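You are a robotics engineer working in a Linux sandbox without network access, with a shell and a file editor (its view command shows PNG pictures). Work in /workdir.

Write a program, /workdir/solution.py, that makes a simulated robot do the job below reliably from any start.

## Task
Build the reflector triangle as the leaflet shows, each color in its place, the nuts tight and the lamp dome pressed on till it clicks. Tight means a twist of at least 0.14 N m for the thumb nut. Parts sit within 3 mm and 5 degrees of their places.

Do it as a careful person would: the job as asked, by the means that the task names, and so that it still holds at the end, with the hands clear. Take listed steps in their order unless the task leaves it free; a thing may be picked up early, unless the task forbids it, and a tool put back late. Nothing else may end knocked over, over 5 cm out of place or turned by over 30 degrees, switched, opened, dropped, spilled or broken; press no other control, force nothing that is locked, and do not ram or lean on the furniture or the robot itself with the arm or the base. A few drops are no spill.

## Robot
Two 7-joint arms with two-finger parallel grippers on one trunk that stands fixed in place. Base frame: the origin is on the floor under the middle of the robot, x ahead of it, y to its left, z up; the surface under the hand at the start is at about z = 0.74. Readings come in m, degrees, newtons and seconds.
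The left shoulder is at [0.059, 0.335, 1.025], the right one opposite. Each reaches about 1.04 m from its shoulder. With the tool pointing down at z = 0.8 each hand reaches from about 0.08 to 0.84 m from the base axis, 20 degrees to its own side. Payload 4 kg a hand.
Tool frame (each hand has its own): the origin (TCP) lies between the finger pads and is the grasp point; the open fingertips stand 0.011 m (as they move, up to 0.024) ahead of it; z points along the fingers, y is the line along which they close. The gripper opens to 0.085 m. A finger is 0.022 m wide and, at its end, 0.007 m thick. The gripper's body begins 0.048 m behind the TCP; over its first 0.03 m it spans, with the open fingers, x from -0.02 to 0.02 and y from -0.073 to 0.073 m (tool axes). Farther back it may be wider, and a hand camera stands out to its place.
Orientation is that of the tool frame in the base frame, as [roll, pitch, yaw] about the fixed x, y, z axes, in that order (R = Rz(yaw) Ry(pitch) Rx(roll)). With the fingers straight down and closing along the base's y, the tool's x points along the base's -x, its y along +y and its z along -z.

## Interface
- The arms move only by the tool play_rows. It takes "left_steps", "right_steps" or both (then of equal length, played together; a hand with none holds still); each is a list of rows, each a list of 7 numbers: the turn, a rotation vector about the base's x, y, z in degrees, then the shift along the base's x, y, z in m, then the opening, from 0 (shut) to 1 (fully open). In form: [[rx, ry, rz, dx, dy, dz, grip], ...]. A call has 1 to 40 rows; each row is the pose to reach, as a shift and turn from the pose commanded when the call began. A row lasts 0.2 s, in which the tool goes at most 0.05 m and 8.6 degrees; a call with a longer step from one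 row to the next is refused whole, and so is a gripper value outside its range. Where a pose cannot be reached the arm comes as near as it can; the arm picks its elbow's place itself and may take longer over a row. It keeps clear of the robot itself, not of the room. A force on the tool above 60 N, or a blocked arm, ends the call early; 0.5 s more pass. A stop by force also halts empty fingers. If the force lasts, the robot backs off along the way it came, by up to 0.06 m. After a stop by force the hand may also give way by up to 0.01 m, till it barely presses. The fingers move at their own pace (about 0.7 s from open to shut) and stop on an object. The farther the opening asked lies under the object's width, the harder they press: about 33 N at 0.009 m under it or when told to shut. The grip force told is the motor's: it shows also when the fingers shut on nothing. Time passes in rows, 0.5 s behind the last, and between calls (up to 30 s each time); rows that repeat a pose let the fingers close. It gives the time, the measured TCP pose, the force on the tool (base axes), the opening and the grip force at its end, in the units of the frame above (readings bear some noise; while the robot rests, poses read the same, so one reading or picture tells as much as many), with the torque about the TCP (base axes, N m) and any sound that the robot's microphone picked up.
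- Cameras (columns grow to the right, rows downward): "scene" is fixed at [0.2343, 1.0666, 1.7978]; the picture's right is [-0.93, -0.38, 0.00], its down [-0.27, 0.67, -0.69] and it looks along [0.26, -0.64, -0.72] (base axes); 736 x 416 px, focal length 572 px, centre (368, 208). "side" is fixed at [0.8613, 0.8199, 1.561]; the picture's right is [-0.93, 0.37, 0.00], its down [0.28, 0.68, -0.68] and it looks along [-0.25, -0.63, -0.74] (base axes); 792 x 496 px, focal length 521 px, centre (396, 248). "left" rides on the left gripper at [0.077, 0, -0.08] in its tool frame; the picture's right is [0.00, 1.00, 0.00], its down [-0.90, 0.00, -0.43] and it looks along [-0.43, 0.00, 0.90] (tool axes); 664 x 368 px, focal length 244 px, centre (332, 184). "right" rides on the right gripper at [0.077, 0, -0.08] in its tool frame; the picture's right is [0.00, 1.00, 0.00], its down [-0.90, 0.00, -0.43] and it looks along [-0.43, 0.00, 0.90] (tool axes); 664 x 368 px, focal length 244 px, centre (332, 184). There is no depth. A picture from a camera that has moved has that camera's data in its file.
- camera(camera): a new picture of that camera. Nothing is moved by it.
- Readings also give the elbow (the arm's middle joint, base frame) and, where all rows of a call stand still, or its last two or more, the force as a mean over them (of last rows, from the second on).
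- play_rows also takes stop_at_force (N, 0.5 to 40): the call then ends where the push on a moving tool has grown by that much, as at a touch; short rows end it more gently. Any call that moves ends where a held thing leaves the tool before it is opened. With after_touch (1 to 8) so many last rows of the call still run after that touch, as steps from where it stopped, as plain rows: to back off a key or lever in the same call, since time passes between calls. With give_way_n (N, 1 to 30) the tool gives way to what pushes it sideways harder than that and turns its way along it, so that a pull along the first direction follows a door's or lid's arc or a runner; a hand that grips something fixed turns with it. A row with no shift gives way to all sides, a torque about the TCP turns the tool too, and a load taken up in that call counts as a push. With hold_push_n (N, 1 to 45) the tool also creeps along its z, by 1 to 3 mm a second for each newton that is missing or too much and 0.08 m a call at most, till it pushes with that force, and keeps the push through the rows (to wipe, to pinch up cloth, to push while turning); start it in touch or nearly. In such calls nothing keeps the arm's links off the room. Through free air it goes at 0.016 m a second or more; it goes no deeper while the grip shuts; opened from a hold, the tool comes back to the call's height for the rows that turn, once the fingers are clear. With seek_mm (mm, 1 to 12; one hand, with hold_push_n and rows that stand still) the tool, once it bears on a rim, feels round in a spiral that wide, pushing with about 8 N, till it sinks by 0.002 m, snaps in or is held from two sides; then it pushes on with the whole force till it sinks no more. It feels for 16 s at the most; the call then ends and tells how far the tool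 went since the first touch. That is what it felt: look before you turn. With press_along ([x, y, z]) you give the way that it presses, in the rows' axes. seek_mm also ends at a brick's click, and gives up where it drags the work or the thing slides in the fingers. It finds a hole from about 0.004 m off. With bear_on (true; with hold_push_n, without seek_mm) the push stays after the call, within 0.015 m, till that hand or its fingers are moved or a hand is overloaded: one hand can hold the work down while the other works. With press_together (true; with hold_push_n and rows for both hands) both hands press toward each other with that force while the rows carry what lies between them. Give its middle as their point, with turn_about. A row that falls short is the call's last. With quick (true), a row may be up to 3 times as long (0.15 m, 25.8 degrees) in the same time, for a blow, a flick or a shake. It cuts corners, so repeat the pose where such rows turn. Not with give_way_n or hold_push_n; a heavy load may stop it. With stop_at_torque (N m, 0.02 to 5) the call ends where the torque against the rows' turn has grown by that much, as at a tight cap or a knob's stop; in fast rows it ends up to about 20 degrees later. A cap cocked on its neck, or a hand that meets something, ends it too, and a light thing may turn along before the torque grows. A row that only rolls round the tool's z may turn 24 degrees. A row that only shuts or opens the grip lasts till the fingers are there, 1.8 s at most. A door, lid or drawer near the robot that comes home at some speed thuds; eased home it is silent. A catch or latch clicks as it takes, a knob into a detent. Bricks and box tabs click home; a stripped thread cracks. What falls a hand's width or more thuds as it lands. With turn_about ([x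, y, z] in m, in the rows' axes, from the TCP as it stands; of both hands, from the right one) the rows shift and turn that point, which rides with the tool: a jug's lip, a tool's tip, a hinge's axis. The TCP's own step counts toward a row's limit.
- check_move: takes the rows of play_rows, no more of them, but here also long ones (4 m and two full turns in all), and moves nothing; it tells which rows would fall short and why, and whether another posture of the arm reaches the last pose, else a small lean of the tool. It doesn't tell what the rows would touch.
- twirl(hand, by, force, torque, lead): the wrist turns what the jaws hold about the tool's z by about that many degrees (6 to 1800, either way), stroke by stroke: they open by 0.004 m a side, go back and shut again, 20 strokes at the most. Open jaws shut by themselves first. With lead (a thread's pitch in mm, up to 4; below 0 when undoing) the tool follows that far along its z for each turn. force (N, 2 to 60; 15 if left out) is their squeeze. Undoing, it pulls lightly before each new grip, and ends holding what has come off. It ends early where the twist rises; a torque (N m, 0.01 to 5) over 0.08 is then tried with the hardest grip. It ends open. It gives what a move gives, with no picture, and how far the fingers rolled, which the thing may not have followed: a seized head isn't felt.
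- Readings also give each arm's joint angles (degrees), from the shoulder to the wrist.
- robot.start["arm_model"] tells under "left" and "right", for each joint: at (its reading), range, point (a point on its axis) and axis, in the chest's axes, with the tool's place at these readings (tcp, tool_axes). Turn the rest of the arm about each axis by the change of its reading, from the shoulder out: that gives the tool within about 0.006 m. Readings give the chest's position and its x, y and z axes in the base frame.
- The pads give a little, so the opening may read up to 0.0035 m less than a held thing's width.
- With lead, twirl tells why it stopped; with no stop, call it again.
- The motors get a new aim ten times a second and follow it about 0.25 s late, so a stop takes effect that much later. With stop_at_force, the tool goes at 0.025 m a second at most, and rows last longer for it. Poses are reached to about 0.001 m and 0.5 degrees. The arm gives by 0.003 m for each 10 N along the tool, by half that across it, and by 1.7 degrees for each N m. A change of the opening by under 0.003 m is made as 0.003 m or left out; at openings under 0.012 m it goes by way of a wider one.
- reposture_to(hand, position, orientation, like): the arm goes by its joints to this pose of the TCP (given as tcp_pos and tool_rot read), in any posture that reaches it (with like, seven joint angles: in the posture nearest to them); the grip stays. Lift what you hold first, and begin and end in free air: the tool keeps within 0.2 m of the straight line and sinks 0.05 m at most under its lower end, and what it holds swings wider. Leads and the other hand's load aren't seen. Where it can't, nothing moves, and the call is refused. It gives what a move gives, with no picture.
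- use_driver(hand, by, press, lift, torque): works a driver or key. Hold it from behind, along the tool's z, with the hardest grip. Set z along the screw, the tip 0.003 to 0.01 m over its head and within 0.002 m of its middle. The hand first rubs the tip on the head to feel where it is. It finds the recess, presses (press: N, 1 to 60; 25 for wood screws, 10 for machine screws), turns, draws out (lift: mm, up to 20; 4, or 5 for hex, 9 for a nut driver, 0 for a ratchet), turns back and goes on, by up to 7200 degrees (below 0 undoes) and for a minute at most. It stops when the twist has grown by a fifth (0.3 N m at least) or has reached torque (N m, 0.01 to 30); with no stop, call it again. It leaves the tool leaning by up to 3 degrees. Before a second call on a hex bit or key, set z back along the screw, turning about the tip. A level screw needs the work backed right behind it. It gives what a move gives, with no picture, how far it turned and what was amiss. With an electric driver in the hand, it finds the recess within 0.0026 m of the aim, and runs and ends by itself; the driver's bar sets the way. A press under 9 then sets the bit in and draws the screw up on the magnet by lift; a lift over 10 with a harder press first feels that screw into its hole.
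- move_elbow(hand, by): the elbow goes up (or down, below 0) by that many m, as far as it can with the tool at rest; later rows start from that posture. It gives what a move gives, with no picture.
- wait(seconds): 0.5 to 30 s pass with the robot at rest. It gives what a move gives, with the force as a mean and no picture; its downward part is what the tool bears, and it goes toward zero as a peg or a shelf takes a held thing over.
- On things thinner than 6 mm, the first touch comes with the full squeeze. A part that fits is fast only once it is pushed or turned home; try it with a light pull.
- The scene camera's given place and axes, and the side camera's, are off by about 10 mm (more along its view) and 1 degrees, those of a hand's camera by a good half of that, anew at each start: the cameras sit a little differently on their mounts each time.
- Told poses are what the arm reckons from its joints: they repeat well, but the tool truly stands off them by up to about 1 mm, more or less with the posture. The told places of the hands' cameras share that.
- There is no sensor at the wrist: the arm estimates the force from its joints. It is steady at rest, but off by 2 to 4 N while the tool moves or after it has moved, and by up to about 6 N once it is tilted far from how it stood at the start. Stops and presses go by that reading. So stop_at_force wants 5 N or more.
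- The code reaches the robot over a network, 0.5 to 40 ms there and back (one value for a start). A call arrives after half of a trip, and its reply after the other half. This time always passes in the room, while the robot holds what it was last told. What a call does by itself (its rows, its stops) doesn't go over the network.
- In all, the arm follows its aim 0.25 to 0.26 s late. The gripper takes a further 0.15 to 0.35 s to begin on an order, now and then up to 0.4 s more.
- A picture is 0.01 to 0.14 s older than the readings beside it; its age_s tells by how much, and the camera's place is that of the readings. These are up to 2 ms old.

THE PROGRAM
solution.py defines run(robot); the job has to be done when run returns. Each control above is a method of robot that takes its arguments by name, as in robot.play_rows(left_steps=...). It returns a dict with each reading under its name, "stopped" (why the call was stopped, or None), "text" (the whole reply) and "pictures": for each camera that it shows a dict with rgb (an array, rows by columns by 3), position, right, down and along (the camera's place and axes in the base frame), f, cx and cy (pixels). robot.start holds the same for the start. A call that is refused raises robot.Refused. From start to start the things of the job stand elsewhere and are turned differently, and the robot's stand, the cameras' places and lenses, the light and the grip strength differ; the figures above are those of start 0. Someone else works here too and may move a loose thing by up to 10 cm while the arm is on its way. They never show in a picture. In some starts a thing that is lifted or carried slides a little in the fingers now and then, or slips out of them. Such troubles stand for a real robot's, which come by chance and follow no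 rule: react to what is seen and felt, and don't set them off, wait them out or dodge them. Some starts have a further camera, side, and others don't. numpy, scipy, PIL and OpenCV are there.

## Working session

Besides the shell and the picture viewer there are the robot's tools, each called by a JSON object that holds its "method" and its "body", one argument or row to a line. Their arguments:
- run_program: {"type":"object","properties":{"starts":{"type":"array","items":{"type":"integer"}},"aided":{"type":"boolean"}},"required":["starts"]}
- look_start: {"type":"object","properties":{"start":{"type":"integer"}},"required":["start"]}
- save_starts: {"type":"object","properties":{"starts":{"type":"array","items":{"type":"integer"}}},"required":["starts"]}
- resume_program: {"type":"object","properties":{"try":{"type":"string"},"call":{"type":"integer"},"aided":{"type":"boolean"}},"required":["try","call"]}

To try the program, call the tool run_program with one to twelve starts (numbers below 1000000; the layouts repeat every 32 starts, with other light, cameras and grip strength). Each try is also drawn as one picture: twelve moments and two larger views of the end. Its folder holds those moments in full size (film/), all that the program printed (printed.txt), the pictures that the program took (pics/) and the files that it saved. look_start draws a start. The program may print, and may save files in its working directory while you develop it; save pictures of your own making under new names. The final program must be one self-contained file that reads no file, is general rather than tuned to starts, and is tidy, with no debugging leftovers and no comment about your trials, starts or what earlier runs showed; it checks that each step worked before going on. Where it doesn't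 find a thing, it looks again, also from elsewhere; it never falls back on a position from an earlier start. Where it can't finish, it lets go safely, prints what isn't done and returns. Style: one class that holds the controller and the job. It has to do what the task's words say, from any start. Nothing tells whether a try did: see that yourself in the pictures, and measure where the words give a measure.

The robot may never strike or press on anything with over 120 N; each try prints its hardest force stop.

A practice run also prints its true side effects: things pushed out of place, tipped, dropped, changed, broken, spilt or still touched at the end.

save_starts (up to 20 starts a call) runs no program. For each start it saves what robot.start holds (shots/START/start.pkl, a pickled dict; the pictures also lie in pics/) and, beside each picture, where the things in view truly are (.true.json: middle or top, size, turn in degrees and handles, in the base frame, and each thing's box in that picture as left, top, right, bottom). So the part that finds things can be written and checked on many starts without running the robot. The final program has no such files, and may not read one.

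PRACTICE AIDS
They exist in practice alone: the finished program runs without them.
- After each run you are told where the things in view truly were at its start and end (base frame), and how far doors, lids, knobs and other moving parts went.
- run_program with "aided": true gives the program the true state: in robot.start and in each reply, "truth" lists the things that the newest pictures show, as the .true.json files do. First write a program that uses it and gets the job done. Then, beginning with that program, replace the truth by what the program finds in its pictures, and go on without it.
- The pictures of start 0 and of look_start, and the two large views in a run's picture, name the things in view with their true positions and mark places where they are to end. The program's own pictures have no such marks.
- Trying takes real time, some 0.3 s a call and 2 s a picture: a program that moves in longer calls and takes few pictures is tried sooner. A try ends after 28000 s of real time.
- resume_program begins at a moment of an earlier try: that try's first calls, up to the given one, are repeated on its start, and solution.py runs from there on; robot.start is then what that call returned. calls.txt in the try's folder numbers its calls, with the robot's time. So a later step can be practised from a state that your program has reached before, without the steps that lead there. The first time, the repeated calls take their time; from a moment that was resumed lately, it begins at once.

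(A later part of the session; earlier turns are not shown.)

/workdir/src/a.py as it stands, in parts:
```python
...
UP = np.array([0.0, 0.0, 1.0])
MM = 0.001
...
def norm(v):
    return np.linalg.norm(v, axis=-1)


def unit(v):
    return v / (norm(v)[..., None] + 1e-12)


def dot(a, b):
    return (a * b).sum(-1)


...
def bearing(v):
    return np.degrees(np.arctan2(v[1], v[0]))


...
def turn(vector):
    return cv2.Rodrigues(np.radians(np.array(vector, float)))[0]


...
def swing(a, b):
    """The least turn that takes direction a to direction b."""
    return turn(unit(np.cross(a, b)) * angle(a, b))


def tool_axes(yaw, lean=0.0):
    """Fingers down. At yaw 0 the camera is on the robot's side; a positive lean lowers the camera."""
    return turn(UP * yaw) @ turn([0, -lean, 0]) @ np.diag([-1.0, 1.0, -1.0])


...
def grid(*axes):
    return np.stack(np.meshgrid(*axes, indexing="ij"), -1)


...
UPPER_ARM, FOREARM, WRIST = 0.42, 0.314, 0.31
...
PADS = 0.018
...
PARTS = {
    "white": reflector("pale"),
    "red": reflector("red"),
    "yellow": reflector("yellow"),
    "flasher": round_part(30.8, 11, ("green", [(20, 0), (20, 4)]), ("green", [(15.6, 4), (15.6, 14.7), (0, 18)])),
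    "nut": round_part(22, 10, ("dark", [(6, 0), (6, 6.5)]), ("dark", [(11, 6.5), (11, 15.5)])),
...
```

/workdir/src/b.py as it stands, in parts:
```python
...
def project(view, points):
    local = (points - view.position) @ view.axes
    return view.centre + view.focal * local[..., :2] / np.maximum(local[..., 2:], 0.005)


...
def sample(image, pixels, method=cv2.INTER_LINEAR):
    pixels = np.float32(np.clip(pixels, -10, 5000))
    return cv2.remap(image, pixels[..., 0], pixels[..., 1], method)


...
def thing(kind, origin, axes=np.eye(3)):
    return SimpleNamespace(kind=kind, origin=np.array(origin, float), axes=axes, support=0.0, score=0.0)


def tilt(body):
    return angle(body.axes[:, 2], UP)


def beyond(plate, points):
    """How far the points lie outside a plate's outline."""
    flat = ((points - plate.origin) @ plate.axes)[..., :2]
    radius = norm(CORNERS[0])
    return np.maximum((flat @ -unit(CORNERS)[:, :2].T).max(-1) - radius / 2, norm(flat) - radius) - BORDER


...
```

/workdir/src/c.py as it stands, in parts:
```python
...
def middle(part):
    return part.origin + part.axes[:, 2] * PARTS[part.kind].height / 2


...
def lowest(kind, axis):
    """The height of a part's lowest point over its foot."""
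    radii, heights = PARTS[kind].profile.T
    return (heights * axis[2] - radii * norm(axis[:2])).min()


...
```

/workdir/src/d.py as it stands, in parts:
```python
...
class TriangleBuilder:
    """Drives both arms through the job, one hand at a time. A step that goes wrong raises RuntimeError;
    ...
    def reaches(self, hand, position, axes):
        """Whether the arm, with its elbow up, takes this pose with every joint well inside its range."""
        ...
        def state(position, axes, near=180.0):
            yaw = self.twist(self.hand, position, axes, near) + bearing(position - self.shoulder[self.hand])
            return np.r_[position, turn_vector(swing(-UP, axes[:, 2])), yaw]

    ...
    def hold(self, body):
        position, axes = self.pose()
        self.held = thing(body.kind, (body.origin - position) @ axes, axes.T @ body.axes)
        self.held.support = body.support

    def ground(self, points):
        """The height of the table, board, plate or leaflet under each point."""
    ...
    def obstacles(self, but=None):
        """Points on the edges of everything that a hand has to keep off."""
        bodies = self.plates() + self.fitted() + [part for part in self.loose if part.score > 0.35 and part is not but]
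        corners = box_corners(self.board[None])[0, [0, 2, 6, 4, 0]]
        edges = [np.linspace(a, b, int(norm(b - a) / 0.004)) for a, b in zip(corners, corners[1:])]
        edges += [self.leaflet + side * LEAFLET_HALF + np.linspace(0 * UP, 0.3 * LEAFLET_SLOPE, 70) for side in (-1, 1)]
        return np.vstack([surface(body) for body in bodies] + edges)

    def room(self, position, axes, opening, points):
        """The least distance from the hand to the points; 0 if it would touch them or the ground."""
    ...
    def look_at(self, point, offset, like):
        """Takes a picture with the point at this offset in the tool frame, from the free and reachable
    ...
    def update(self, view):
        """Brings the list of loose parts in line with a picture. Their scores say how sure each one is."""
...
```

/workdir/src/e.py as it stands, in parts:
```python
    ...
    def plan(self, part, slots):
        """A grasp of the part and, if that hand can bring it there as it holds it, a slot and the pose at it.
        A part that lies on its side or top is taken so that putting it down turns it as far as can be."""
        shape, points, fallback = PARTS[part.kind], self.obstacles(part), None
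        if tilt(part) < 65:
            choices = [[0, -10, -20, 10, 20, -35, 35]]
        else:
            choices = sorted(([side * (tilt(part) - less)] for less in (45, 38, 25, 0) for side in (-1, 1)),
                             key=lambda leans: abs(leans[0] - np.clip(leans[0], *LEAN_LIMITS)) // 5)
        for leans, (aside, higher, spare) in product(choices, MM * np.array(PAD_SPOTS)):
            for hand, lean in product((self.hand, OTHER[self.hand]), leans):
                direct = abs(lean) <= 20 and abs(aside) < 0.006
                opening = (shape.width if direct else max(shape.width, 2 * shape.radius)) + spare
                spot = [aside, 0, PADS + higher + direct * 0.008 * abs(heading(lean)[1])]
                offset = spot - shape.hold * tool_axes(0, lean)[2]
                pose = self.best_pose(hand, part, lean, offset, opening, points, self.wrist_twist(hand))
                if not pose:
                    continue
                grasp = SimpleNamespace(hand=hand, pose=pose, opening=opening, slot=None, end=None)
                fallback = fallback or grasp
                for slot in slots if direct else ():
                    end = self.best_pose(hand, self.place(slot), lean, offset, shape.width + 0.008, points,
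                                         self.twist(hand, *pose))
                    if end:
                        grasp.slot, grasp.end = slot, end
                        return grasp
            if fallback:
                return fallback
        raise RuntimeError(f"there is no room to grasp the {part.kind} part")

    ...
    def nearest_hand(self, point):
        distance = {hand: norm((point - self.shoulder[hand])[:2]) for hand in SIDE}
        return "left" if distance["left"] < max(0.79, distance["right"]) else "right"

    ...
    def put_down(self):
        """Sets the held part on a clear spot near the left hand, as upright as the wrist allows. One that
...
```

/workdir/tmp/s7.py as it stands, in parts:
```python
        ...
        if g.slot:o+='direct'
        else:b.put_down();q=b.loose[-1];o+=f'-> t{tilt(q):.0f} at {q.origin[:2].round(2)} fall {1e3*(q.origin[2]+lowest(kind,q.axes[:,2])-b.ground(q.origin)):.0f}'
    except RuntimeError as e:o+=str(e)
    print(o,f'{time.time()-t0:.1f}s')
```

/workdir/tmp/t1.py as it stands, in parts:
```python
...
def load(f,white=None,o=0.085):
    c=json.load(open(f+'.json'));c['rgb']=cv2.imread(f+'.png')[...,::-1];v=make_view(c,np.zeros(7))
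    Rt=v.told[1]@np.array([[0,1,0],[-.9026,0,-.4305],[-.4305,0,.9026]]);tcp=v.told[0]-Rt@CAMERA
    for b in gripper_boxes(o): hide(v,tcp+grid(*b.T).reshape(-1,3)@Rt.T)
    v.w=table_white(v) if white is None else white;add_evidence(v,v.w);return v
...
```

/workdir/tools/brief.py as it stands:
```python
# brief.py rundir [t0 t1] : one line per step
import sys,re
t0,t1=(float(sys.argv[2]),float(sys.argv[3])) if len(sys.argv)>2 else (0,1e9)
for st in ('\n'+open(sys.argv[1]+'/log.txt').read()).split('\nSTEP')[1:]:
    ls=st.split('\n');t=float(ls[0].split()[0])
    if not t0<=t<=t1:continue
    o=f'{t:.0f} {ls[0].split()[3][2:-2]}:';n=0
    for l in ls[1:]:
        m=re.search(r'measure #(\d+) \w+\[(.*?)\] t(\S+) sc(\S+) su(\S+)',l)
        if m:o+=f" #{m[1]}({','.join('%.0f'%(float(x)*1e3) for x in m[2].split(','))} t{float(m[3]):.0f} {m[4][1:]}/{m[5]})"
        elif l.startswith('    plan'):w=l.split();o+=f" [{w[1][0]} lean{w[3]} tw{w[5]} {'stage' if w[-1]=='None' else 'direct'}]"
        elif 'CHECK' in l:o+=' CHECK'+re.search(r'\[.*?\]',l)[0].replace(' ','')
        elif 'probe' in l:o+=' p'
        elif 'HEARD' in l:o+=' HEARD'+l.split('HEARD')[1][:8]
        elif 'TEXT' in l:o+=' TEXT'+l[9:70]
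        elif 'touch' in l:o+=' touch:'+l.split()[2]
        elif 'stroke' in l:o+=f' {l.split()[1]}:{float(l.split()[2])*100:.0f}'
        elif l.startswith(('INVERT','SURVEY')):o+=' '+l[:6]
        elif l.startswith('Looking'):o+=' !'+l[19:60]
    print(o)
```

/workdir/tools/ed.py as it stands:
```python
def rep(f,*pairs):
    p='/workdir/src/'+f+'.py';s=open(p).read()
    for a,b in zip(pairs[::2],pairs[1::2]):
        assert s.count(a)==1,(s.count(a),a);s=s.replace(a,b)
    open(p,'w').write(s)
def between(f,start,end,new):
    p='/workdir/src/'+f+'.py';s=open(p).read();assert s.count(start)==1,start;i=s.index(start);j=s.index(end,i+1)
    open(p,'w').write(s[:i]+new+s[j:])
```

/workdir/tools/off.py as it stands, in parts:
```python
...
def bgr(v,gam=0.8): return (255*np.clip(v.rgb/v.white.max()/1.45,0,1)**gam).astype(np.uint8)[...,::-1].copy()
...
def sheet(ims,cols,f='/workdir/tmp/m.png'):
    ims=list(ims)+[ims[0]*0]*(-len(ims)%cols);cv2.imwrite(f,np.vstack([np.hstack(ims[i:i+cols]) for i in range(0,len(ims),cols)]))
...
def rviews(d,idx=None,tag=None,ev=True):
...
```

```bash
cd /workdir; cat > tmp/u1.py <<'E'
exec(open('/workdir/tools/off.py').read())
ims=[]
for d,i in (('101',[67,68]),('103',[72,73])):
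    V,D=rviews('runs/021_start'+d,i,ev=False)
    ims+=[bgr(v) for v in V]
sheet(ims,2)
E
python3 tmp/u1.py; cat > tmp/u2.py <<'E'
import json,glob
for s in range(32):
    th={}
    for f in glob.glob(f'shots/{s}/pics/*.true.json'):
        for t in json.load(open(f))['things']: th[(t['name'],tuple(t['centre']))]=t
    b=[t for k,t in th.items() if k[0].startswith('back')][0]
    print(s,b['centre'][:2],' '.join(f"{k[0][:3]}({t['centre'][0]-b['centre'][0]:.3f},{t['centre'][1]:.2f},t{t['tilt']})" for k,t in th.items() if t['tilt']>5 or t['centre'][0]-b['centre'][0]>0.13))
E
python3 tmp/u2.py
```

```text
0 [0.656, 0.22] red(0.134,-0.18,t0)
1 [0.606, 0.07] yel(0.169,-0.34,t25)
2 [0.656, 0.17] red(0.174,-0.23,t19) ora(-0.098,0.44,t6) thu(0.146,-0.02,t0)
3 [0.606, 0.27] yel(0.165,-0.15,t24) whi(-0.176,-0.13,t16) ora(-0.119,0.55,t6)
4 [0.606, 0.17] yel(0.180,-0.08,t0)
5 [0.656, 0.22] red(-0.030,-0.20,t26) red(0.167,-0.10,t28) fla(0.136,0.43,t0)
6 [0.606, 0.22] yel(0.168,-0.14,t26) red(-0.123,-0.20,t27) red(0.181,-0.07,t0) ora(-0.130,0.51,t6)
7 [0.656, 0.07] red(0.167,-0.20,t28)
8 [0.606, 0.22] yel(0.186,-0.10,t0) red(0.181,-0.20,t0)
9 [0.606, 0.22] red(-0.130,-0.20,t21) red(-0.165,-0.11,t29) red(0.086,-0.20,t18)
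10 [0.606, 0.17] yel(0.177,-0.23,t17) red(0.168,-0.12,t27) whi(0.137,-0.03,t0) ora(-0.097,0.44,t6) thu(0.143,0.20,t0)
11 [0.606, 0.17] yel(0.160,-0.17,t0)
12 [0.656, 0.22] yel(0.176,-0.17,t17) thu(0.131,0.03,t0)
13 [0.606, 0.22] yel(0.136,-0.13,t0) whi(-0.110,-0.20,t30) red(0.172,-0.07,t21)
14 [0.606, 0.07] whi(-0.167,-0.34,t26) thu(0.140,-0.14,t0)
15 [0.656, 0.12] yel(0.159,-0.27,t0)
16 [0.606, 0.12] yel(0.132,-0.17,t0) red(0.174,-0.24,t19) red(0.134,-0.30,t25) thu(0.139,-0.09,t0)
17 [0.606, 0.07] yel(0.048,-0.35,t18) red(0.160,-0.29,t0) red(0.140,-0.36,t0)
18 [0.656, 0.17] yel(0.149,-0.25,t27) red(-0.167,-0.24,t23) whi(-0.165,-0.17,t29)
19 [0.656, 0.22] yel(0.159,-0.12,t0) red(0.158,-0.06,t0) red(0.035,-0.20,t26) ora(-0.123,0.49,t6)
20 [0.656, 0.17] 
21 [0.606, 0.12] red(0.175,-0.26,t19) ora(-0.087,0.40,t6) thu(0.141,-0.06,t0)
22 [0.606, 0.27] yel(0.180,-0.13,t0) thu(0.145,0.06,t0)
23 [0.606, 0.17] yel(0.138,-0.25,t23) red(0.053,-0.26,t17)
24 [0.606, 0.17] yel(0.180,-0.20,t0)
25 [0.656, 0.12] 
26 [0.606, 0.27] yel(0.131,-0.13,t0) ora(-0.117,0.60,t6)
27 [0.656, 0.22] red(0.180,-0.20,t0)
28 [0.656, 0.22] red(0.171,-0.14,t22)
29 [0.606, 0.12] yel(0.172,-0.23,t21) ora(-0.125,0.43,t6)
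30 [0.656, 0.12] red(0.049,-0.30,t19) red(0.136,-0.27,t0) fla(0.133,0.34,t0) ora(-0.121,0.38,t6)
31 [0.656, 0.07] red(0.126,-0.35,t21) thu(0.138,0.03,t0)
```

View /workdir/tmp/m.png

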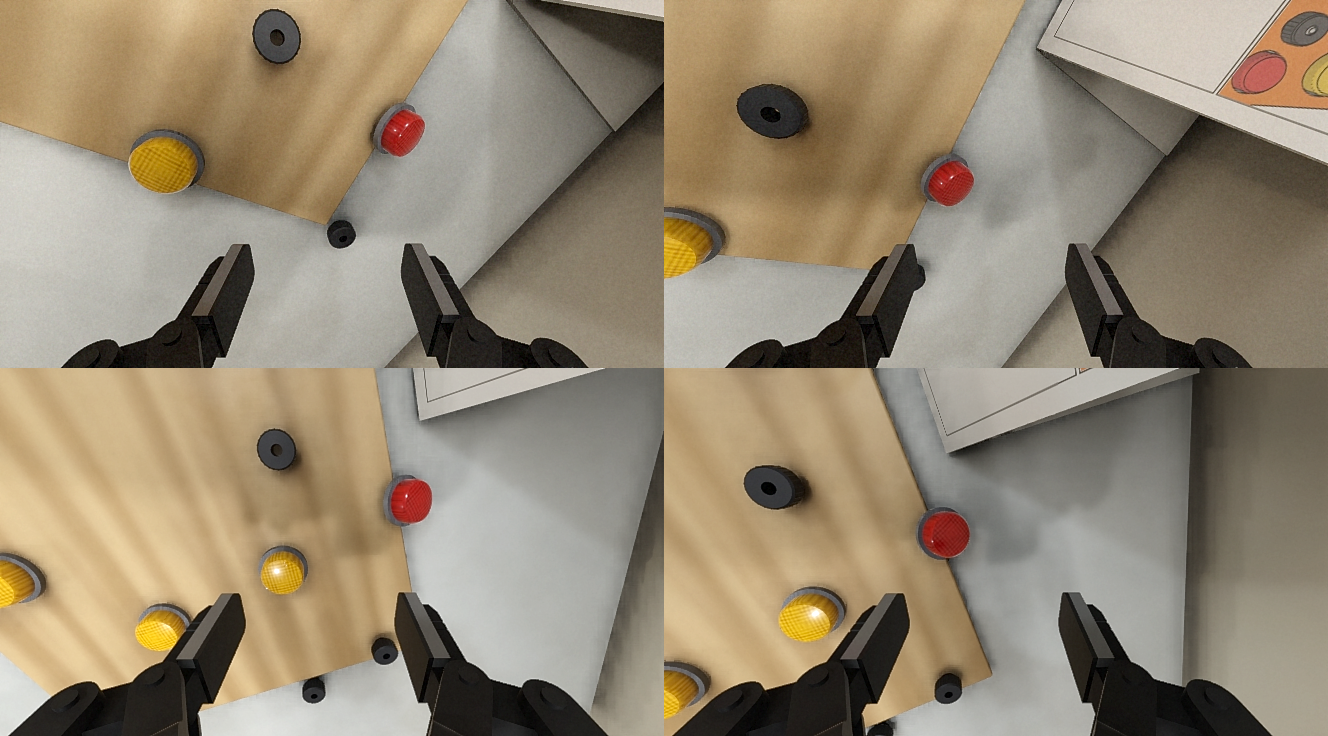

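```bash
cd /workdir; cat > tmp/u3.py <<'E'
exec(open('/workdir/tools/off.py').read());exec(open('src/d.py').read()+open('src/e.py').read())
for d in('101','103'):
    D=pickle.load(open(f'runs/021_start{d}/rec.pkl','rb'))
    b=TriangleBuilder(SimpleNamespace(start=pickle.load(open('shots/0/start.pkl','rb'))));vars(b).update(vars(state(D,500)))
    p=max((p for p in b.loose if p.kind=='red'),key=lambda p:p.score);print(p.origin,p.axes[:,2],b.shoulder['right'])
    pts=b.obstacles(p);sh=PARTS['red']
    for lean in (0,-10,-20,-28,-35,-45,-55,20,28,35,45):
        off=np.array([0,0,PADS])-sh.hold*tool_axes(0,lean)[2];o=[]
        for yaw in range(0,360,10):
            ax=p.axes@tool_axes(yaw,lean);pos=p.origin-ax@off
            L=norm(pos-WRIST*ax[:,2]-b.shoulder['right'])
            if L<0.735:o.append(f"{yaw}:{L:.3f}{'R' if b.reaches('right',pos,ax) else ''}/{b.room(pos,ax,0.05,pts)*1e3:.0f}")
        print(lean,' '.join(o))
E
python3 tmp/u3.py
```

```text
[ 0.8203 -0.099   0.7486] [0.4509 0.0077 0.8925] [ 0.059  -0.335   1.0248]
0 
-10 
-20 
-28 
-35 
-45 170:0.730/5 180:0.710R/3 190:0.699R/4 200:0.695R/7 210:0.700R/10 220:0.713R/13 230:0.734/0
-55 160:0.716R/8 170:0.685R/5 180:0.661R/2 190:0.646R/3 200:0.642R/6 210:0.648R/10 220:0.665R/13 230:0.690R/0 240:0.722/0
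20 
28 
35 
45 0:0.710R/3 10:0.699/4 20:0.695/7 30:0.700/10 40:0.713R/13 50:0.734/0 350:0.730/5
[ 0.8309 -0.2075  0.7406] [ 0.4067 -0.      0.9135] [ 0.0591 -0.3348  1.0248]
0 
-10 
-20 
-28 
-35 180:0.726/4 190:0.724/0 200:0.728/0
-45 150:0.729/0 160:0.703R/0 170:0.683R/5 180:0.671R/4 190:0.668R/4 200:0.673R/0 210:0.687R/0 220:0.708R/0
-55 140:0.729/0 150:0.691R/0 160:0.659R/0 170:0.635R/0 180:0.620R/7 190:0.616R/0 200:0.623R/0 210:0.640R/0 220:0.666R/0 230:0.700R/0
20 
28 
35 0:0.726/8 10:0.724/5 20:0.728/0
45 0:0.671/8 10:0.668/4 20:0.673R/0 30:0.687R/0 40:0.708R/0 330:0.729/0 340:0.703R/0 350:0.683R/5
```

```bash
cd /workdir; python3 - <<'E'
import sys;sys.path.insert(0,'tools')
from ed import *
rep('e',"choices = [[0, -10, -20, 10, 20, -35, 35]]","choices = [[0, -10, -20, 10, 20, -35, 35], [-45, 45, -55, -65, -75]]")
E
cat > tmp/u4.py <<'E'
exec(open('/workdir/tools/off.py').read());exec(open('src/d.py').read()+open('src/e.py').read())
class F(TriangleBuilder):
    def pose(s):return s.P
    def width(s):return s.W
    def travel(s,p,a):s.P=(p,a)
    def creep(s,b):s.P=(s.P[0]-0.012*UP,s.P[1])
    def grip(s,o):pass
    def release(s):pass
    def look(s):return None
rng=np.random.default_rng(int(sys.argv[1]))
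st=pickle.load(open('shots/0/start.pkl','rb'))
for d in ('101','103','81','99','98','100'):
  D=pickle.load(open(f'runs/021_start{d}/rec.pkl','rb'))
  for k in range(14):
    b=F(SimpleNamespace(start=st));vars(b).update(vars(state(D,130)))
    kind=rng.choice(['red','red','red','nut','flasher','dome'])
    for _ in range(999):
        B=b.board;mode=rng.integers(5) if kind!='red' else rng.integers(4)
        yr=(B[0,1]-0.03,b.plate.origin[1]-0.15) if kind in('red','nut') else (b.plate.origin[1]-0.2,B[1,1]-0.1)
        if mode==0:c=np.r_[B[1,0]+rng.uniform(0.003,0.012),rng.uniform(*yr),.749];ax=turn([0,rng.uniform(17,29),0])@UP
        elif mode==1:c=np.r_[rng.uniform(B[0,0],B[1,0]),B[0,1]-rng.uniform(0.003,0.012),.749];ax=turn([rng.uniform(17,29),0,0])@UP
        elif mode==2:c=np.r_[B[0,0]-rng.uniform(0.003,0.012),rng.uniform(*yr),.749];ax=turn([0,-rng.uniform(17,29),0])@UP
        elif mode==3:c=np.r_[B[1,0]+rng.uniform(0.025,0.07),rng.uniform(*yr),.74];ax=UP
        else:c=np.r_[B[1,0]-rng.uniform(0.015,0.03),rng.uniform(*yr),.749];ax=UP
        if mode in(0,3) and abs(c[1]-b.leaflet[1])<0.24:continue
        if min(norm((q.origin-c)[:2]) for q in b.loose if q.score>.35)>0.045 and beyond(b.face,c)>0.03:break
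    p=thing(kind,c,swing(UP,unit(ax+[1e-6,0,0])));t0=time.time();o=f'{d} {kind} m{mode} t{tilt(p):.0f} {c[:2].round(2)} '
    try:
        b.hand=b.nearest_hand(c)
        for tw in (60,180,300):
            like=tool_axes(bearing(c-b.shoulder[b.hand])+tw);inw=np.sign(dot(like[:,1],c-b.shoulder[b.hand]))
            b.look_at(middle(p),[0.03,0.06*inw,0.1],like);b.look_at(middle(p),[0.01,-0.025*inw,0.085],b.P[1])
        g=b.plan(p,[s for s in b.slots if s.kind==kind and not s.filled]);b.hand=g.hand;b.P=g.pose;b.W=2*PARTS[kind].radius;b.hold(p)
        o+=f'{g.hand[0]} lean {bearing(-b.held.axes[[2,0],2]):.0f} spot {((b.held.origin+b.held.axes[:,2]*PARTS[kind].hold)*1e3).round(0)[[0,2]]} '
        if g.slot:o+='direct'
        else:b.put_down();q=b.loose[-1];o+=f'-> t{tilt(q):.0f} at {q.origin[:2].round(2)} fall {1e3*(q.origin[2]+lowest(kind,q.axes[:,2])-b.ground(q.origin)):.0f}'
    except RuntimeError as e:o+='!!!'+str(e)
    if 'direct' not in o:print(o,f'{time.time()-t0:.1f}s')
E
python3 tmp/u4.py 0
```

```text
101 dome m0 t24 [0.83 0.48] l lean -35 spot [ 5. 20.] -> t0 at [0.72 0.34] fall 0 0.1s
101 nut m3 t0 [ 0.88 -0.15] r lean -35 spot [ 0. 21.] -> t0 at [0.7  0.11] fall 0 0.1s
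101 nut m0 t21 [ 0.82 -0.05] r lean -45 spot [-0. 18.] -> t0 at [0.7  0.11] fall 1 0.2s
101 flasher m0 t17 [0.83 0.51] l lean -35 spot [ 0. 18.] -> t0 at [0.7  0.34] fall 0 0.1s
103 flasher m0 t19 [0.83 0.36] l lean -35 spot [-0. 18.] -> t0 at [0.69 0.2 ] fall 0 0.1s
103 red m0 t18 [ 0.83 -0.3 ] r lean -35 spot [-0. 18.] -> t0 at [ 0.69 -0.04] fall 0 0.1s
103 red m0 t25 [ 0.82 -0.29] r lean -35 spot [ 5. 20.] -> t0 at [ 0.69 -0.04] fall 0 0.1s
103 red m0 t23 [ 0.82 -0.24] r lean -35 spot [-0. 18.] -> t0 at [ 0.69 -0.04] fall 0 0.1s
81 dome m0 t27 [0.77 0.36] l lean -35 spot [-0. 18.] -> t0 at [0.71 0.28] fall 0 0.1s
99 nut m3 t0 [ 0.83 -0.03] r lean -35 spot [ 0. 21.] -> t0 at [0.65 0.16] fall 0 0.1s
99 flasher m0 t18 [0.77 0.53] l lean -35 spot [ 0. 18.] -> t0 at [0.64 0.4 ] fall 0 0.1s
99 flasher m0 t28 [0.77 0.58] l lean -35 spot [ 0. 18.] -> t0 at [0.7  0.48] fall 0 0.1s
98 flasher m0 t23 [0.82 0.4 ] l lean -35 spot [ 0. 18.] -> t0 at [0.73 0.29] fall 0 0.1s
98 dome m0 t25 [0.82 0.39] l lean -35 spot [ 0. 18.] -> t0 at [0.73 0.29] fall 0 0.1s
98 nut m0 t26 [ 0.83 -0.14] r lean -45 spot [ 0. 18.] -> t0 at [0.69 0.03] fall 1 0.2s
100 red m0 t26 [ 0.77 -0.27] r lean -35 spot [ 0. 18.] -> t0 at [0.65 0.06] fall 0 0.1s
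```

```bash
cd /workdir; cat > tmp/u5.py <<'E'
exec(open('/workdir/tools/off.py').read())
ims=[]
for d in('98','99','81','100'):
    V,D=rviews('runs/021_start'+d,tag='survey',ev=False);s=state(D,150)
    c=s.plate.origin+[0,0.27,0];v=min(V,key=lambda v:norm(project(v,c[None])[0]-[332,150]))
    g=grid(np.linspace(0.2,-0.15,350),np.linspace(0.15,-0.15,300),[-0.002])[:,:,0]+c
    im=sample(bgr(v),project(v,g.reshape(-1,3)).reshape(350,300,2),cv2.INTER_CUBIC);cv2.circle(im,(150,200),2,(0,255,0),-1);ims.append(im)
sheet(ims,4)
E
python3 tmp/u5.py; sed -n '/^def find_board/,$p' src/b.py
```

```text
def find_board(views, plate):
    """The near right and far left corners of the wooden board's top."""
    spots = level_grid(plate.origin[2] - PLATES["back"].thickness, 0.002)
    gain = mosaic(views, "wood", spots) - mosaic(views, "pale", spots) - 0.3
    seed = np.array(np.unravel_index(norm(spots - plate.origin).argmin(), gain.shape))
    low, high = seed - 40, seed + 60
    for axis in (1, 0, 1, 0):
        running = np.cumsum(np.moveaxis(gain, axis, 0)[:, low[1 - axis]:high[1 - axis]].sum(1))
        low[axis], high[axis] = running[:seed[axis]].argmin(), seed[axis] + running[seed[axis]:].argmax()
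    return np.array([spots[tuple(low)], spots[tuple(high)]]) + [MM, MM, 0]


def find_table(views, board):
    """The y of the table's right and left edges."""
    spots = grid(np.arange(0.35, 0.8, 0.01), np.arange(-0.7, 1.1, 0.004), [board[0, 2] - BOARD_THICKNESS])[:, :, 0]
    y = spots[0, :, 1]
    running = np.cumsum(np.where((y > board[0, 1]) & (y < board[1, 1]), 1, mosaic(views, "table", spots).mean(0) - 0.1))
    return y[running.argmin()], y[running.argmax()]


LEAFLET_SLOPE = np.array([0.5, 0.0, 0.866])
LEAFLET_HALF = np.array([0.0, 0.215, 0.0])
BOARD_THICKNESS = 0.009


def find_leaflet(views, board):
    """The middle of the foot of the leaflet behind the board, from the two orange pictures in its lowest row."""
    feet = grid([board[1, 0] + 0.008], np.arange(board[0, 1], board[1, 1], 0.002), [board[1, 2] - BOARD_THICKNESS])[0]
    spots = feet + np.arange(0.025, 0.075, 0.002)[:, None] * LEAFLET_SLOPE
    printed = np.maximum(mosaic(views, "orange", spots), mosaic(views, "red", spots)).mean(1) + 1
    pictures = ramp(abs(abs(np.arange(-75, 76)) - 49), 22, 0)
    return feet[np.correlate(printed, pictures, "same").argmax(), 0]


def calibrate_mount(views, plate):
    """Finds a hand camera's mount, and the back plate, from views all round it. Also returns the least
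    share of the plate's outline that agrees in any of the views."""
    def placed(x):
        return thing("back", plate.origin + x[7:10], turn(UP * x[10]) @ plate.axes)

    def misses(x):
        return [(dot(project(view, outline(remount(view, x[:7]), placed(x))[0]) - edges, normals) + x[11])[found]
                for view, normals, edges, found in matches]

    spread = np.array([1, 1, 1, 0.008, 0.008, 0.008, 0.002, 0.02, 0.02, 0.02, 5, 0.3])
    x = np.zeros(12)
    for reach in (16, 8, 3, 2, 2):
        matches = []
        for view in views:
            points, normals = outline(remount(view, x[:7]), placed(x))
            matches.append((view, normals, *find_edges(view, points, normals, reach, PLATES["back"].contrast)))
        x = least_squares(lambda x: np.concatenate(misses(x) + [x / spread]), x, loss="cauchy",
                          f_scale=reach / 3, x_scale=spread, max_nfev=12).x
    agreement = min((abs(miss) < 1.5).sum() / max(in_sight(view, outline(view, placed(x))[0]).sum(), 30)
                    for view, miss in zip(views, misses(x)))
    return x[:7], placed(x), agreement
```

View /workdir/tmp/m.png

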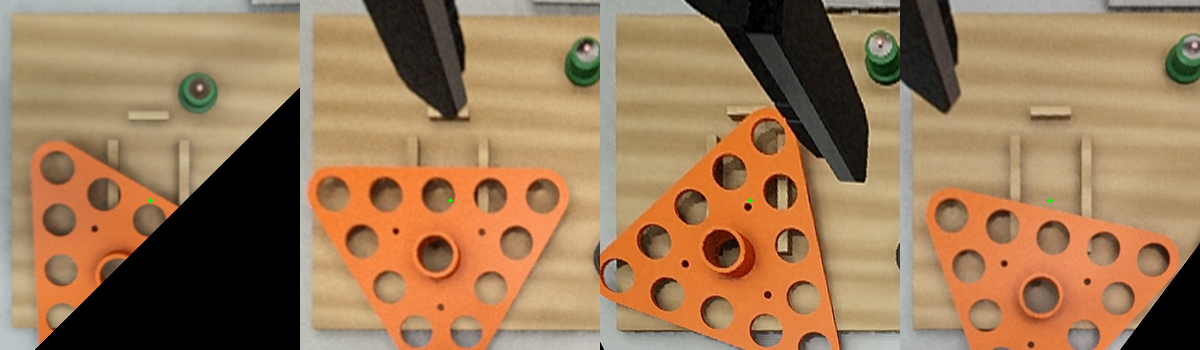

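```bash
cd /workdir; python3 - <<'E'
import sys;sys.path.insert(0,'tools')
from ed import *
rep('b','''BOARD_THICKNESS = 0.009
''','''BOARD_THICKNESS = 0.009
# The ends of the rails on which the board holds the face plate ready, from the board's far left corner.
RAILS = MM * np.array([[[-249, -103, 8], [-129, -103, 8]], [[-249, -175, 8], [-129, -175, 8]],
                       [[-104, -159, 8], [-104, -119, 8]]])
''')
rep('d','''        edges = [np.linspace(a, b, int(norm(b - a) / 0.004)) for a, b in zip(corners, corners[1:])]
''','''        edges = [np.linspace(a, b, int(norm(b - a) / 0.004)) for a, b in [*zip(corners, corners[1:]), *(self.board[1] + RAILS)]]
''')
E
for s in 81 98 99 100; do echo == $s; python3 tools/brief.py runs/021_start$s 540 2000 | cut -c1-420; done
```

```text
== 81
560 face: p
592 nut: #100(797,-177,756 t180 .93/1.00) [r lean142 tw38 stage] #101(786,-166,766 t134 .16/0.46) !nut part is not where it was seen.
627 nut: #105(718,-140,749 t0 .92/1.00) [r lean0 tw123 direct] #106(718,-140,749 t0 .91/0.99) CHECK[-0.1,-0.5,0.3] p p
660 nut: #110(630,-294,749 t0 .89/0.99) [r lean0 tw186 direct] #111(631,-294,749 t0 .89/0.99) CHECK[0.3,-1.0,1.1] p p
692 nut: #115(790,-250,756 t180 .94/1.00) [r lean142 tw333 stage] #116(789,-250,756 t180 .89/0.92) touch:put_down
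721 nut: #118(613,-92,762 t89 .65/0.81) [r lean44 tw88 stage] #119(614,-91,760 t89 .65/0.84) [r lean44 tw87 stage] #120(614,-91,759 t88 .65/0.78)
760 nut: #122(619,-85,750 t0 .95/1.00) [l lean0 tw87 direct] #123(619,-85,750 t0 .94/1.00) CHECK[0.2,-0.1,-0.1] p
794 dome: touch:steady 172:7 172:8 172:-3 172:6 172:3 172:3 172:3 172:-10 172:3 172:3 172:10 20:5 172:26 20:4 45:-4 45:11 20:6 45:4 45:3 45:20 20:10 !t does not get tight.
998 dome: touch:steady 172:5 172:-12 172:12 20:14
1059 dome: 172:9 20:-8 172:0 172:3 172:-5 172:10 20:4 172:2 172:3 172:-13 172:-15 172:-2 172:4 45:-2 45:-6 45:0 45:4 45:0 45:-3 45:13 20:11
1204 dome: 172:16 20:10 20:1 172:9 20:-5 172:0 172:6 172:11 20:4 172:4 172:-4 172:-4 172:2 45:0 45:1 45:4 45:13 20:-1 45:3 45:-1 45:8 !t does not get tight.
1372 dome: touch:steady 172:8 172:23 20:20
1424 dome:
== 98
564 nut: #98(758,-232,749 t0 .95/1.00) [r lean10 tw242 direct] #99(758,-232,749 t0 .91/1.00) CHECK[-0.6,0.2,-0.1] p p
601 nut: #103(699,-256,740 t0 .85/1.00) [r lean20 tw264 direct] #104(699,-257,740 t0 .87/1.00) CHECK[0.2,0.6,0.1] p
628 nut: #108(803,-20,749 t0 .98/1.00) [r lean20 tw197 direct] #109(804,-20,749 t0 .91/1.00) CHECK[0.4,0.3,-0.1] p
657 dome: touch:steady 172:-4 172:-1 172:-4 172:-16 172:2 172:4 172:4 172:3 172:5 172:-4 172:-6 172:8 20:0 45:1 45:24 20:32
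801 dome: 172:4 172:1 172:6 172:-2 172:1 172:-4 172:2 172:0 172:7 172:9 20:2 172:6 172:1 45:-3 45:22 20:27
936 dome: 172:0 172:5 172:6 172:13 20:-1 172:3 172:5 172:-6 172:2 172:-2 172:-4 172:2 172:15 20:-2 45:6 45:21 20:40
1066 dome: #117(768,46,749 t0 .83/0.88) [l lean10 tw152 direct] #118(768,47,749 t0 .83/0.85) CHECK[-0.4,-0.6,-0.3] p p p
1113 : touch:press_dome HEARD : snap 
1126 :
== 99
562 flasher: #94(712,407,749 t0 .69/1.00) [l lean0 tw74 direct] #95(712,408,749 t0 .73/1.00) CHECK[-2.8,0.2,2.6] p
594 face: p
629 nut: #104(690,14,748 t0 .90/0.99) [l lean0 tw157 direct] #105(690,14,748 t0 .87/0.97) CHECK[-2.7,-0.7,0.1] p p p p p p p p p p p p p p p p p p p p p p p p !nut part does not go in.
725 nut: #110(624,401,748 t0 .96/1.00) [l lean0 tw123 direct] #111(625,401,748 t0 .94/1.00) CHECK[-0.7,-0.1,0.1] p
751 nut: #115(736,70,748 t0 .97/1.00) [l lean10 tw121 direct] #116(736,70,748 t0 .97/1.00) CHECK[-0.1,0.3,0.2] p
777 nut: #120(785,-12,740 t0 .95/1.00) [l lean20 tw216 direct] #121(785,-11,740 t0 .79/0.97) CHECK[0.3,-1.4,0.4] p p
818 dome: touch:steady 172:-8 172:11 20:7 172:13 20:13
884 dome: 172:7 172:2 172:-3 172:7 172:-4 172:-2 172:4 172:5 172:1 172:3 172:-3 172:-2 172:2 45:25 20:29
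1005 dome: 172:5 172:-1 172:2 172:-2 172:-8 172:8 172:5 172:0 172:8 172:0 172:-1 172:-1 172:19 20:26
1126 dome: #129(717,147,749 t0 .81/0.85) [l lean0 tw76 direct] #130(717,146,749 t0 .75/0.84) CHECK[0.5,0.4,-1.2] p
1166 : touch:press_dome HEARD : snap 
1175 :
== 100
545 nut: #100(734,-102,749 t0 .94/0.99) [r lean0 tw291 direct] #101(734,-102,749 t0 .95/0.99) CHECK[-0.7,-0.6,0.1] p
577 nut: #105(687,-208,749 t0 .97/1.00) [r lean10 tw299 direct] #106(687,-208,749 t0 .98/1.00) CHECK[-0.7,-0.4,0.2] p p
604 dome: touch:steady 172:1 172:5 172:-9 172:-6 172:1 172:-5 172:3 172:10 20:12
700 dome: 172:2 172:-1 172:1 172:0 172:2 172:4 172:4 172:-5 172:0 172:0 172:1 172:-1 172:26 20:22
818 dome: 172:-3 172:2 172:15 20:-1 172:5 172:-1 172:0 172:6 172:10 20:-2 172:-4 172:2 172:-5 45:-5 45:-3 45:-3 45:-6 45:7 45:9 20:29
960 dome: #114(717,45,749 t0 .83/0.85) [l lean10 tw104 direct] #115(717,45,749 t0 .87/0.83) CHECK[-2.7,-0.2,2.2] p
1003 : touch:press_dome !dome did not click.
1028 : touch:press_dome !dome did not click.
1053 : touch:press_dome !dome did not click.
1078 : touch:press_dome !dome did not click.
1104 : touch:press_dome !dome did not click.
1130 : touch:press_dome !dome did not click.
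1156 : touch:press_dome !dome did not click.
1182 : touch:press_dome !dome did not click.
1207 : touch:press_dome HEARD : snap 
1217 :
```

```bash
cd /workdir; grep -E "stroke" runs/021_start98/log.txt | cut -c1-190 | sed -n 9,34p; echo; grep -E "stroke" runs/021_start81/log.txt | cut -c1-190 | sed -n 9,40p
```

```text
    stroke 172 0.05 752.4 [0.6771 0.1718 0.7975] [-179.8, -0.1, -40.0] T0 -0.15 T 0.0 F [1.1, 0.7, -0.8] [0.2, 0.7, 17.4] 0.0213 40.5
    stroke 172 -0.04 760.8 [0.6773 0.1717 0.7976] [-179.8, 0.1, -39.9] T0 -0.12 T -0.06 F [0.6, 0.7, -0.5] [0.2, 0.4, 17.3] 0.0221 40.8
    stroke 172 -0.06 769.0 [0.6772 0.1719 0.7977] [-179.8, 0.1, -40.0] T0 -0.12 T -0.05 F [0.0, 2.5, -0.3] [0.1, 0.4, 17.6] 0.0221 41.0
    stroke 172 0.08 778.4 [0.6776 0.1719 0.7969] [-179.8, 0.0, -39.8] T0 0.03 T -0.06 F [2.8, -0.2, -0.3] [0.1, 0.5, 17.3] 0.0216 40.6
    stroke 20 0.0 784.4 [0.6772 0.1717 0.7976] [179.7, 0.0, 112.4] T0 -0.14 T -0.12 F [3.0, 0.4, -0.5] [0.1, 0.7, 17.6] 0.0216 40.9
    stroke 45 0.01 789.2 [0.6772 0.1721 0.7974] [179.8, -0.2, 87.2] T0 -0.11 T -0.11 F [2.0, 2.5, -0.3] [0.2, 0.8, 17.5] 0.0221 41.1
    stroke 45 0.24 794.0 [0.677  0.172  0.7972] [-180.0, -0.2, 87.7] T0 -0.07 T 0.24 F [0.9, 0.9, -0.7] [0.3, 0.9, 17.4] 0.0213 41.1
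    stroke 20 0.32 798.3 [0.677  0.1726 0.7975] [179.7, -0.3, 112.8] T0 -0.09 T 0.19 F [2.3, 1.6, -0.6] [0.1, 1.0, 16.9] 0.0213 40.5
    stroke 172 0.04 809.7 [0.6049 0.2137 0.7968] [-179.9, -0.2, -40.3] T0 -0.04 T -0.13 F [-0.3, -3.7, 0.0] [0.2, 0.9, 17.3] 0.0213 40.8
    stroke 172 0.01 818.2 [0.6055 0.2143 0.7967] [-179.9, -0.2, -40.4] T0 -0.04 T -0.16 F [-3.1, -3.1, 0.4] [0.7, 1.3, 17.1] 0.0216 40.7
    stroke 172 0.06 826.0 [0.6051 0.214  0.7969] [-179.8, 0.0, -40.0] T0 -0.03 T 0.03 F [-2.2, -2.5, 0.1] [0.3, 1.4, 18.4] 0.0221 41.2
    stroke 172 -0.02 834.6 [0.6049 0.2148 0.7967] [-179.8, 0.0, -40.3] T0 -0.01 T -0.07 F [-3.4, -1.7, -0.3] [0.7, 1.8, 18.2] 0.0221 40.6
    stroke 172 0.01 843.4 [0.605  0.2141 0.7963] [-179.8, -0.1, -40.1] T0 -0.1 T -0.06 F [-1.8, -2.8, -0.3] [0.8, 1.4, 18.4] 0.0213 40.5
    stroke 172 -0.04 854.5 [0.606  0.2147 0.7965] [-179.8, 0.0, -40.0] T0 -0.11 T -0.09 F [-3.8, -0.4, 0.1] [0.6, 2.0, 18.0] 0.0216 41.0
    stroke 172 0.02 865.5 [0.6051 0.2133 0.7974] [-179.8, 0.0, -40.3] T0 -0.1 T -0.14 F [-1.6, -3.4, -0.4] [0.6, 1.6, 18.1] 0.0221 40.6
    stroke 172 0.0 874.8 [0.6042 0.2149 0.7951] [-179.8, 0.1, -40.1] T0 -0.17 T -0.1 F [-2.9, -2.7, 0.0] [0.6, 2.2, 18.3] 0.0216 40.4
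    stroke 172 0.07 883.8 [0.6048 0.2145 0.7954] [-179.8, 0.0, -40.3] T0 -0.08 T -0.12 F [-2.3, -2.2, -0.3] [0.9, 2.4, 18.0] 0.0213 40.6
    stroke 172 0.09 892.1 [0.6046 0.2144 0.7957] [180.0, -0.1, -40.3] T0 -0.08 T -0.07 F [-0.2, -1.8, 0.3] [1.1, 2.0, 18.1] 0.0216 40.7
    stroke 20 0.02 898.2 [0.6041 0.2146 0.7959] [-180.0, -0.3, 112.1] T0 -0.14 T -0.19 F [-0.8, -0.7, -1.1] [1.0, 2.1, 18.3] 0.0221 40.9
    stroke 172 0.06 903.8 [0.6047 0.2151 0.7961] [180.0, 0.0, -40.3] T0 -0.14 T -0.24 F [-3.1, -1.2, 0.5] [1.3, 2.6, 17.7] 0.0216 40.8
    stroke 172 0.01 912.3 [0.605  0.2144 0.7967] [-179.7, -0.1, -40.2] T0 -0.17 T -0.15 F [0.1, -2.5, 0.2] [0.9, 2.3, 18.2] 0.0216 40.6
    stroke 45 -0.03 921.9 [0.6046 0.214  0.7983] [-180.0, -0.1, 87.1] T0 -0.27 T -0.2 F [-2.8, -1.2, 0.1] [0.8, 2.0, 18.2] 0.0221 40.2
    stroke 45 0.22 926.4 [0.6053 0.2142 0.7985] [-180.0, -0.1, 87.6] T0 -0.12 T 0.16 F [-2.8, -0.7, 1.2] [1.3, 2.2, 18.0] 0.0213 40.2
    stroke 20 0.27 933.0 [0.6053 0.2146 0.7977] [179.9, -0.1, 112.7] T0 -0.11 T 0.14 F [-0.5, -1.0, 0.9] [1.0, 2.3, 17.8] 0.0213 40.9
    stroke 172 0.0 946.4 [0.6062 0.1313 0.7972] [-179.8, 0.0, -40.1] T0 -0.15 T -0.19 F [-2.7, -1.3, 0.2] [0.8, 2.2, 18.0] 0.0213 40.5
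    stroke 172 0.05 956.8 [0.6068 0.1309 0.7973] [-179.8, -0.2, -40.1] T0 -0.22 T -0.1 F [1.1, -2.8, -0.8] [0.8, 2.0, 18.2] 0.0216 40.7

    stroke 172 0.03 897.1 [0.6263 0.0728 0.7976] [-179.7, 0.0, -40.1] T0 0.18 T 0.12 F [1.8, 2.2, -0.5] [-1.7, 0.4, 18.2] 0.0212 32.6
    stroke 172 0.03 906.8 [0.6263 0.0728 0.7973] [-179.4, -0.1, -40.1] T0 0.05 T 0.09 F [1.3, 3.0, 1.2] [-1.8, 0.6, 18.2] 0.0216 32.9
    stroke 172 0.1 915.0 [0.6259 0.0731 0.7972] [-179.4, 0.1, -40.3] T0 0.31 T 0.09 F [-0.1, 4.2, 0.6] [-2.0, 0.6, 18.1] 0.022 33.1
    stroke 20 0.05 921.1 [0.6264 0.0723 0.7981] [179.7, 0.0, 111.8] T0 0.07 T 0.27 F [2.5, 1.4, 1.3] [-1.8, 0.5, 18.3] 0.0216 32.9
    stroke 172 0.26 927.1 [0.6259 0.0731 0.7971] [-179.5, 0.1, -40.5] T0 0.08 T 0.0 F [1.3, 3.4, 0.6] [-2.1, 0.1, 18.4] 0.0216 32.5
    stroke 20 0.04 934.5 [0.6265 0.0722 0.7971] [179.8, -0.3, 112.1] T0 0.36 T 0.25 F [2.9, 2.3, -0.4] [-2.0, 0.5, 18.1] 0.022 32.4
    stroke 45 -0.04 939.5 [0.6261 0.0721 0.7983] [179.7, -0.1, 86.9] T0 0.12 T -0.1 F [0.5, 2.7, 1.8] [-1.8, 0.8, 17.9] 0.022 33.3
    stroke 45 0.11 944.1 [0.6262 0.0717 0.7976] [179.9, 0.1, 86.9] T0 0.09 T -0.02 F [4.1, 1.9, -0.1] [-2.1, 0.5, 18.1] 0.0216 32.7
    stroke 20 0.06 949.5 [0.626  0.0735 0.7981] [179.7, -0.3, 112.3] T0 0.21 T 0.16 F [1.9, 3.8, 1.0] [-2.2, 0.3, 18.5] 0.0212 32.7
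    stroke 45 0.04 956.8 [0.6261 0.0722 0.7976] [180.0, -0.3, 87.2] T0 0.08 T 0.16 F [-0.1, 1.2, 1.2] [-1.8, 1.0, 17.6] 0.022 32.8
    stroke 45 0.03 961.4 [0.6264 0.072  0.7974] [179.9, 0.0, 86.9] T0 0.01 T 0.24 F [0.8, 1.7, 0.9] [-2.2, 0.3, 18.5] 0.022 32.8
    stroke 45 0.2 966.6 [0.6263 0.0723 0.7977] [-179.8, -0.2, 87.1] T0 0.2 T 0.28 F [0.4, 2.3, -0.1] [-2.0, 0.6, 18.1] 0.022 32.8
    stroke 20 0.1 971.3 [0.6265 0.0728 0.7974] [-180.0, -0.2, 112.1] T0 0.15 T 0.22 F [1.8, 1.5, 1.3] [-2.2, 0.6, 18.0] 0.0216 32.2
    stroke 172 0.05 1033.1 [0.6259 0.0751 0.7983] [-179.9, 0.0, -40.7] T0 0.25 T 0.02 F [-0.6, 2.8, -0.2] [-1.2, -2.2, 18.4] 0.0216 33.4
    stroke 172 -0.12 1041.5 [0.6258 0.0751 0.7987] [-179.9, 0.1, -40.4] T0 0.28 T -0.01 F [0.7, 1.9, 0.1] [-1.4, -1.4, 17.9] 0.0216 32.9
    stroke 172 0.12 1049.9 [0.626  0.0752 0.7983] [-179.9, 0.2, -40.6] T0 0.03 T 0.18 F [0.5, 2.7, 0.5] [-1.2, -0.9, 17.5] 0.0216 33.0
    stroke 20 0.14 1056.0 [0.6266 0.0761 0.798 ] [179.6, -0.1, 111.9] T0 0.14 T 0.14 F [3.2, 1.7, 0.9] [-1.5, -1.1, 18.3] 0.0216 33.0
    stroke 172 0.09 1067.6 [0.5543 0.1172 0.7976] [-179.7, 0.1, -40.5] T0 0.32 T 0.05 F [-1.2, -0.2, 0.4] [-1.3, -0.6, 17.6] 0.0216 32.9
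    stroke 20 -0.08 1073.4 [0.5543 0.1163 0.7982] [-180.0, 0.0, 111.4] T0 0.1 T 0.04 F [-2.2, -0.6, 2.2] [-1.0, -0.2, 17.3] 0.0212 33.1
    stroke 172 0.0 1079.6 [0.5552 0.1188 0.7973] [-179.6, 0.1, -40.7] T0 0.08 T 0.23 F [-3.1, 3.5, -0.7] [-1.3, -0.7, 18.0] 0.022 33.1
    stroke 172 0.03 1087.7 [0.555  0.118  0.7975] [-179.8, 0.2, -40.6] T0 -0.05 T 0.13 F [0.7, 2.8, -0.8] [-1.0, -0.4, 18.9] 0.022 32.7
    stroke 172 -0.05 1095.7 [0.5549 0.1188 0.7976] [-179.6, 0.1, -40.9] T0 0.03 T 0.1 F [-2.2, 1.4, 1.1] [-1.0, -0.4, 18.9] 0.0212 33.5
    stroke 172 0.1 1103.6 [0.5549 0.1179 0.7974] [-179.7, 0.1, -40.7] T0 0.11 T 0.06 F [-0.1, 3.6, 0.1] [-0.4, -0.2, 18.9] 0.0216 32.7
    stroke 20 0.04 1110.0 [0.5551 0.117  0.7983] [179.9, 0.1, 111.4] T0 -0.05 T 0.1 F [0.2, 0.0, 0.6] [-0.7, -0.3, 19.0] 0.022 32.7
    stroke 172 0.02 1116.0 [0.5555 0.1189 0.7973] [-179.7, 0.3, -41.1] T0 0.06 T -0.02 F [-1.8, 3.4, 0.3] [-0.3, 0.3, 18.2] 0.0216 32.6
    stroke 172 0.03 1124.4 [0.5552 0.1182 0.7976] [-179.5, 0.0, -40.7] T0 0.01 T -0.05 F [-0.6, 2.7, 0.9] [-0.6, -0.1, 19.0] 0.0212 32.6
    stroke 172 -0.13 1132.7 [0.5551 0.1187 0.7975] [-179.7, 0.2, -40.8] T0 0.01 T 0.18 F [-1.4, 3.1, 0.6] [-0.8, 0.0, 18.6] 0.0216 32.3
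    stroke 172 -0.15 1143.0 [0.5544 0.1182 0.7964] [-179.8, 0.2, -40.3] T0 0.14 T -0.04 F [0.2, 2.7, -4.3] [-0.8, 0.3, 18.5] 0.022 32.7
    stroke 172 -0.02 1152.7 [0.5538 0.1193 0.7976] [-179.4, 0.4, -41.0] T0 0.02 T 0.09 F [-2.7, 2.2, 1.2] [-0.9, -0.1, 18.5] 0.0216 32.4
    stroke 172 0.04 1161.1 [0.5545 0.1189 0.7971] [-179.5, 0.4, -40.8] T0 0.12 T 0.16 F [-2.0, 5.9, 0.2] [-0.3, 0.5, 18.4] 0.0216 32.7
    stroke 45 -0.02 1168.4 [0.5547 0.1175 0.7977] [180.0, 0.1, 86.4] T0 0.2 T -0.09 F [1.4, 1.7, 0.6] [-0.4, 0.7, 18.6] 0.022 32.9
    stroke 45 -0.06 1172.8 [0.5547 0.1172 0.7981] [179.9, -0.1, 86.6] T0 0.06 T 0.16 F [1.0, 2.9, 1.1] [-0.6, 0.5, 18.5] 0.0216 33.0
```

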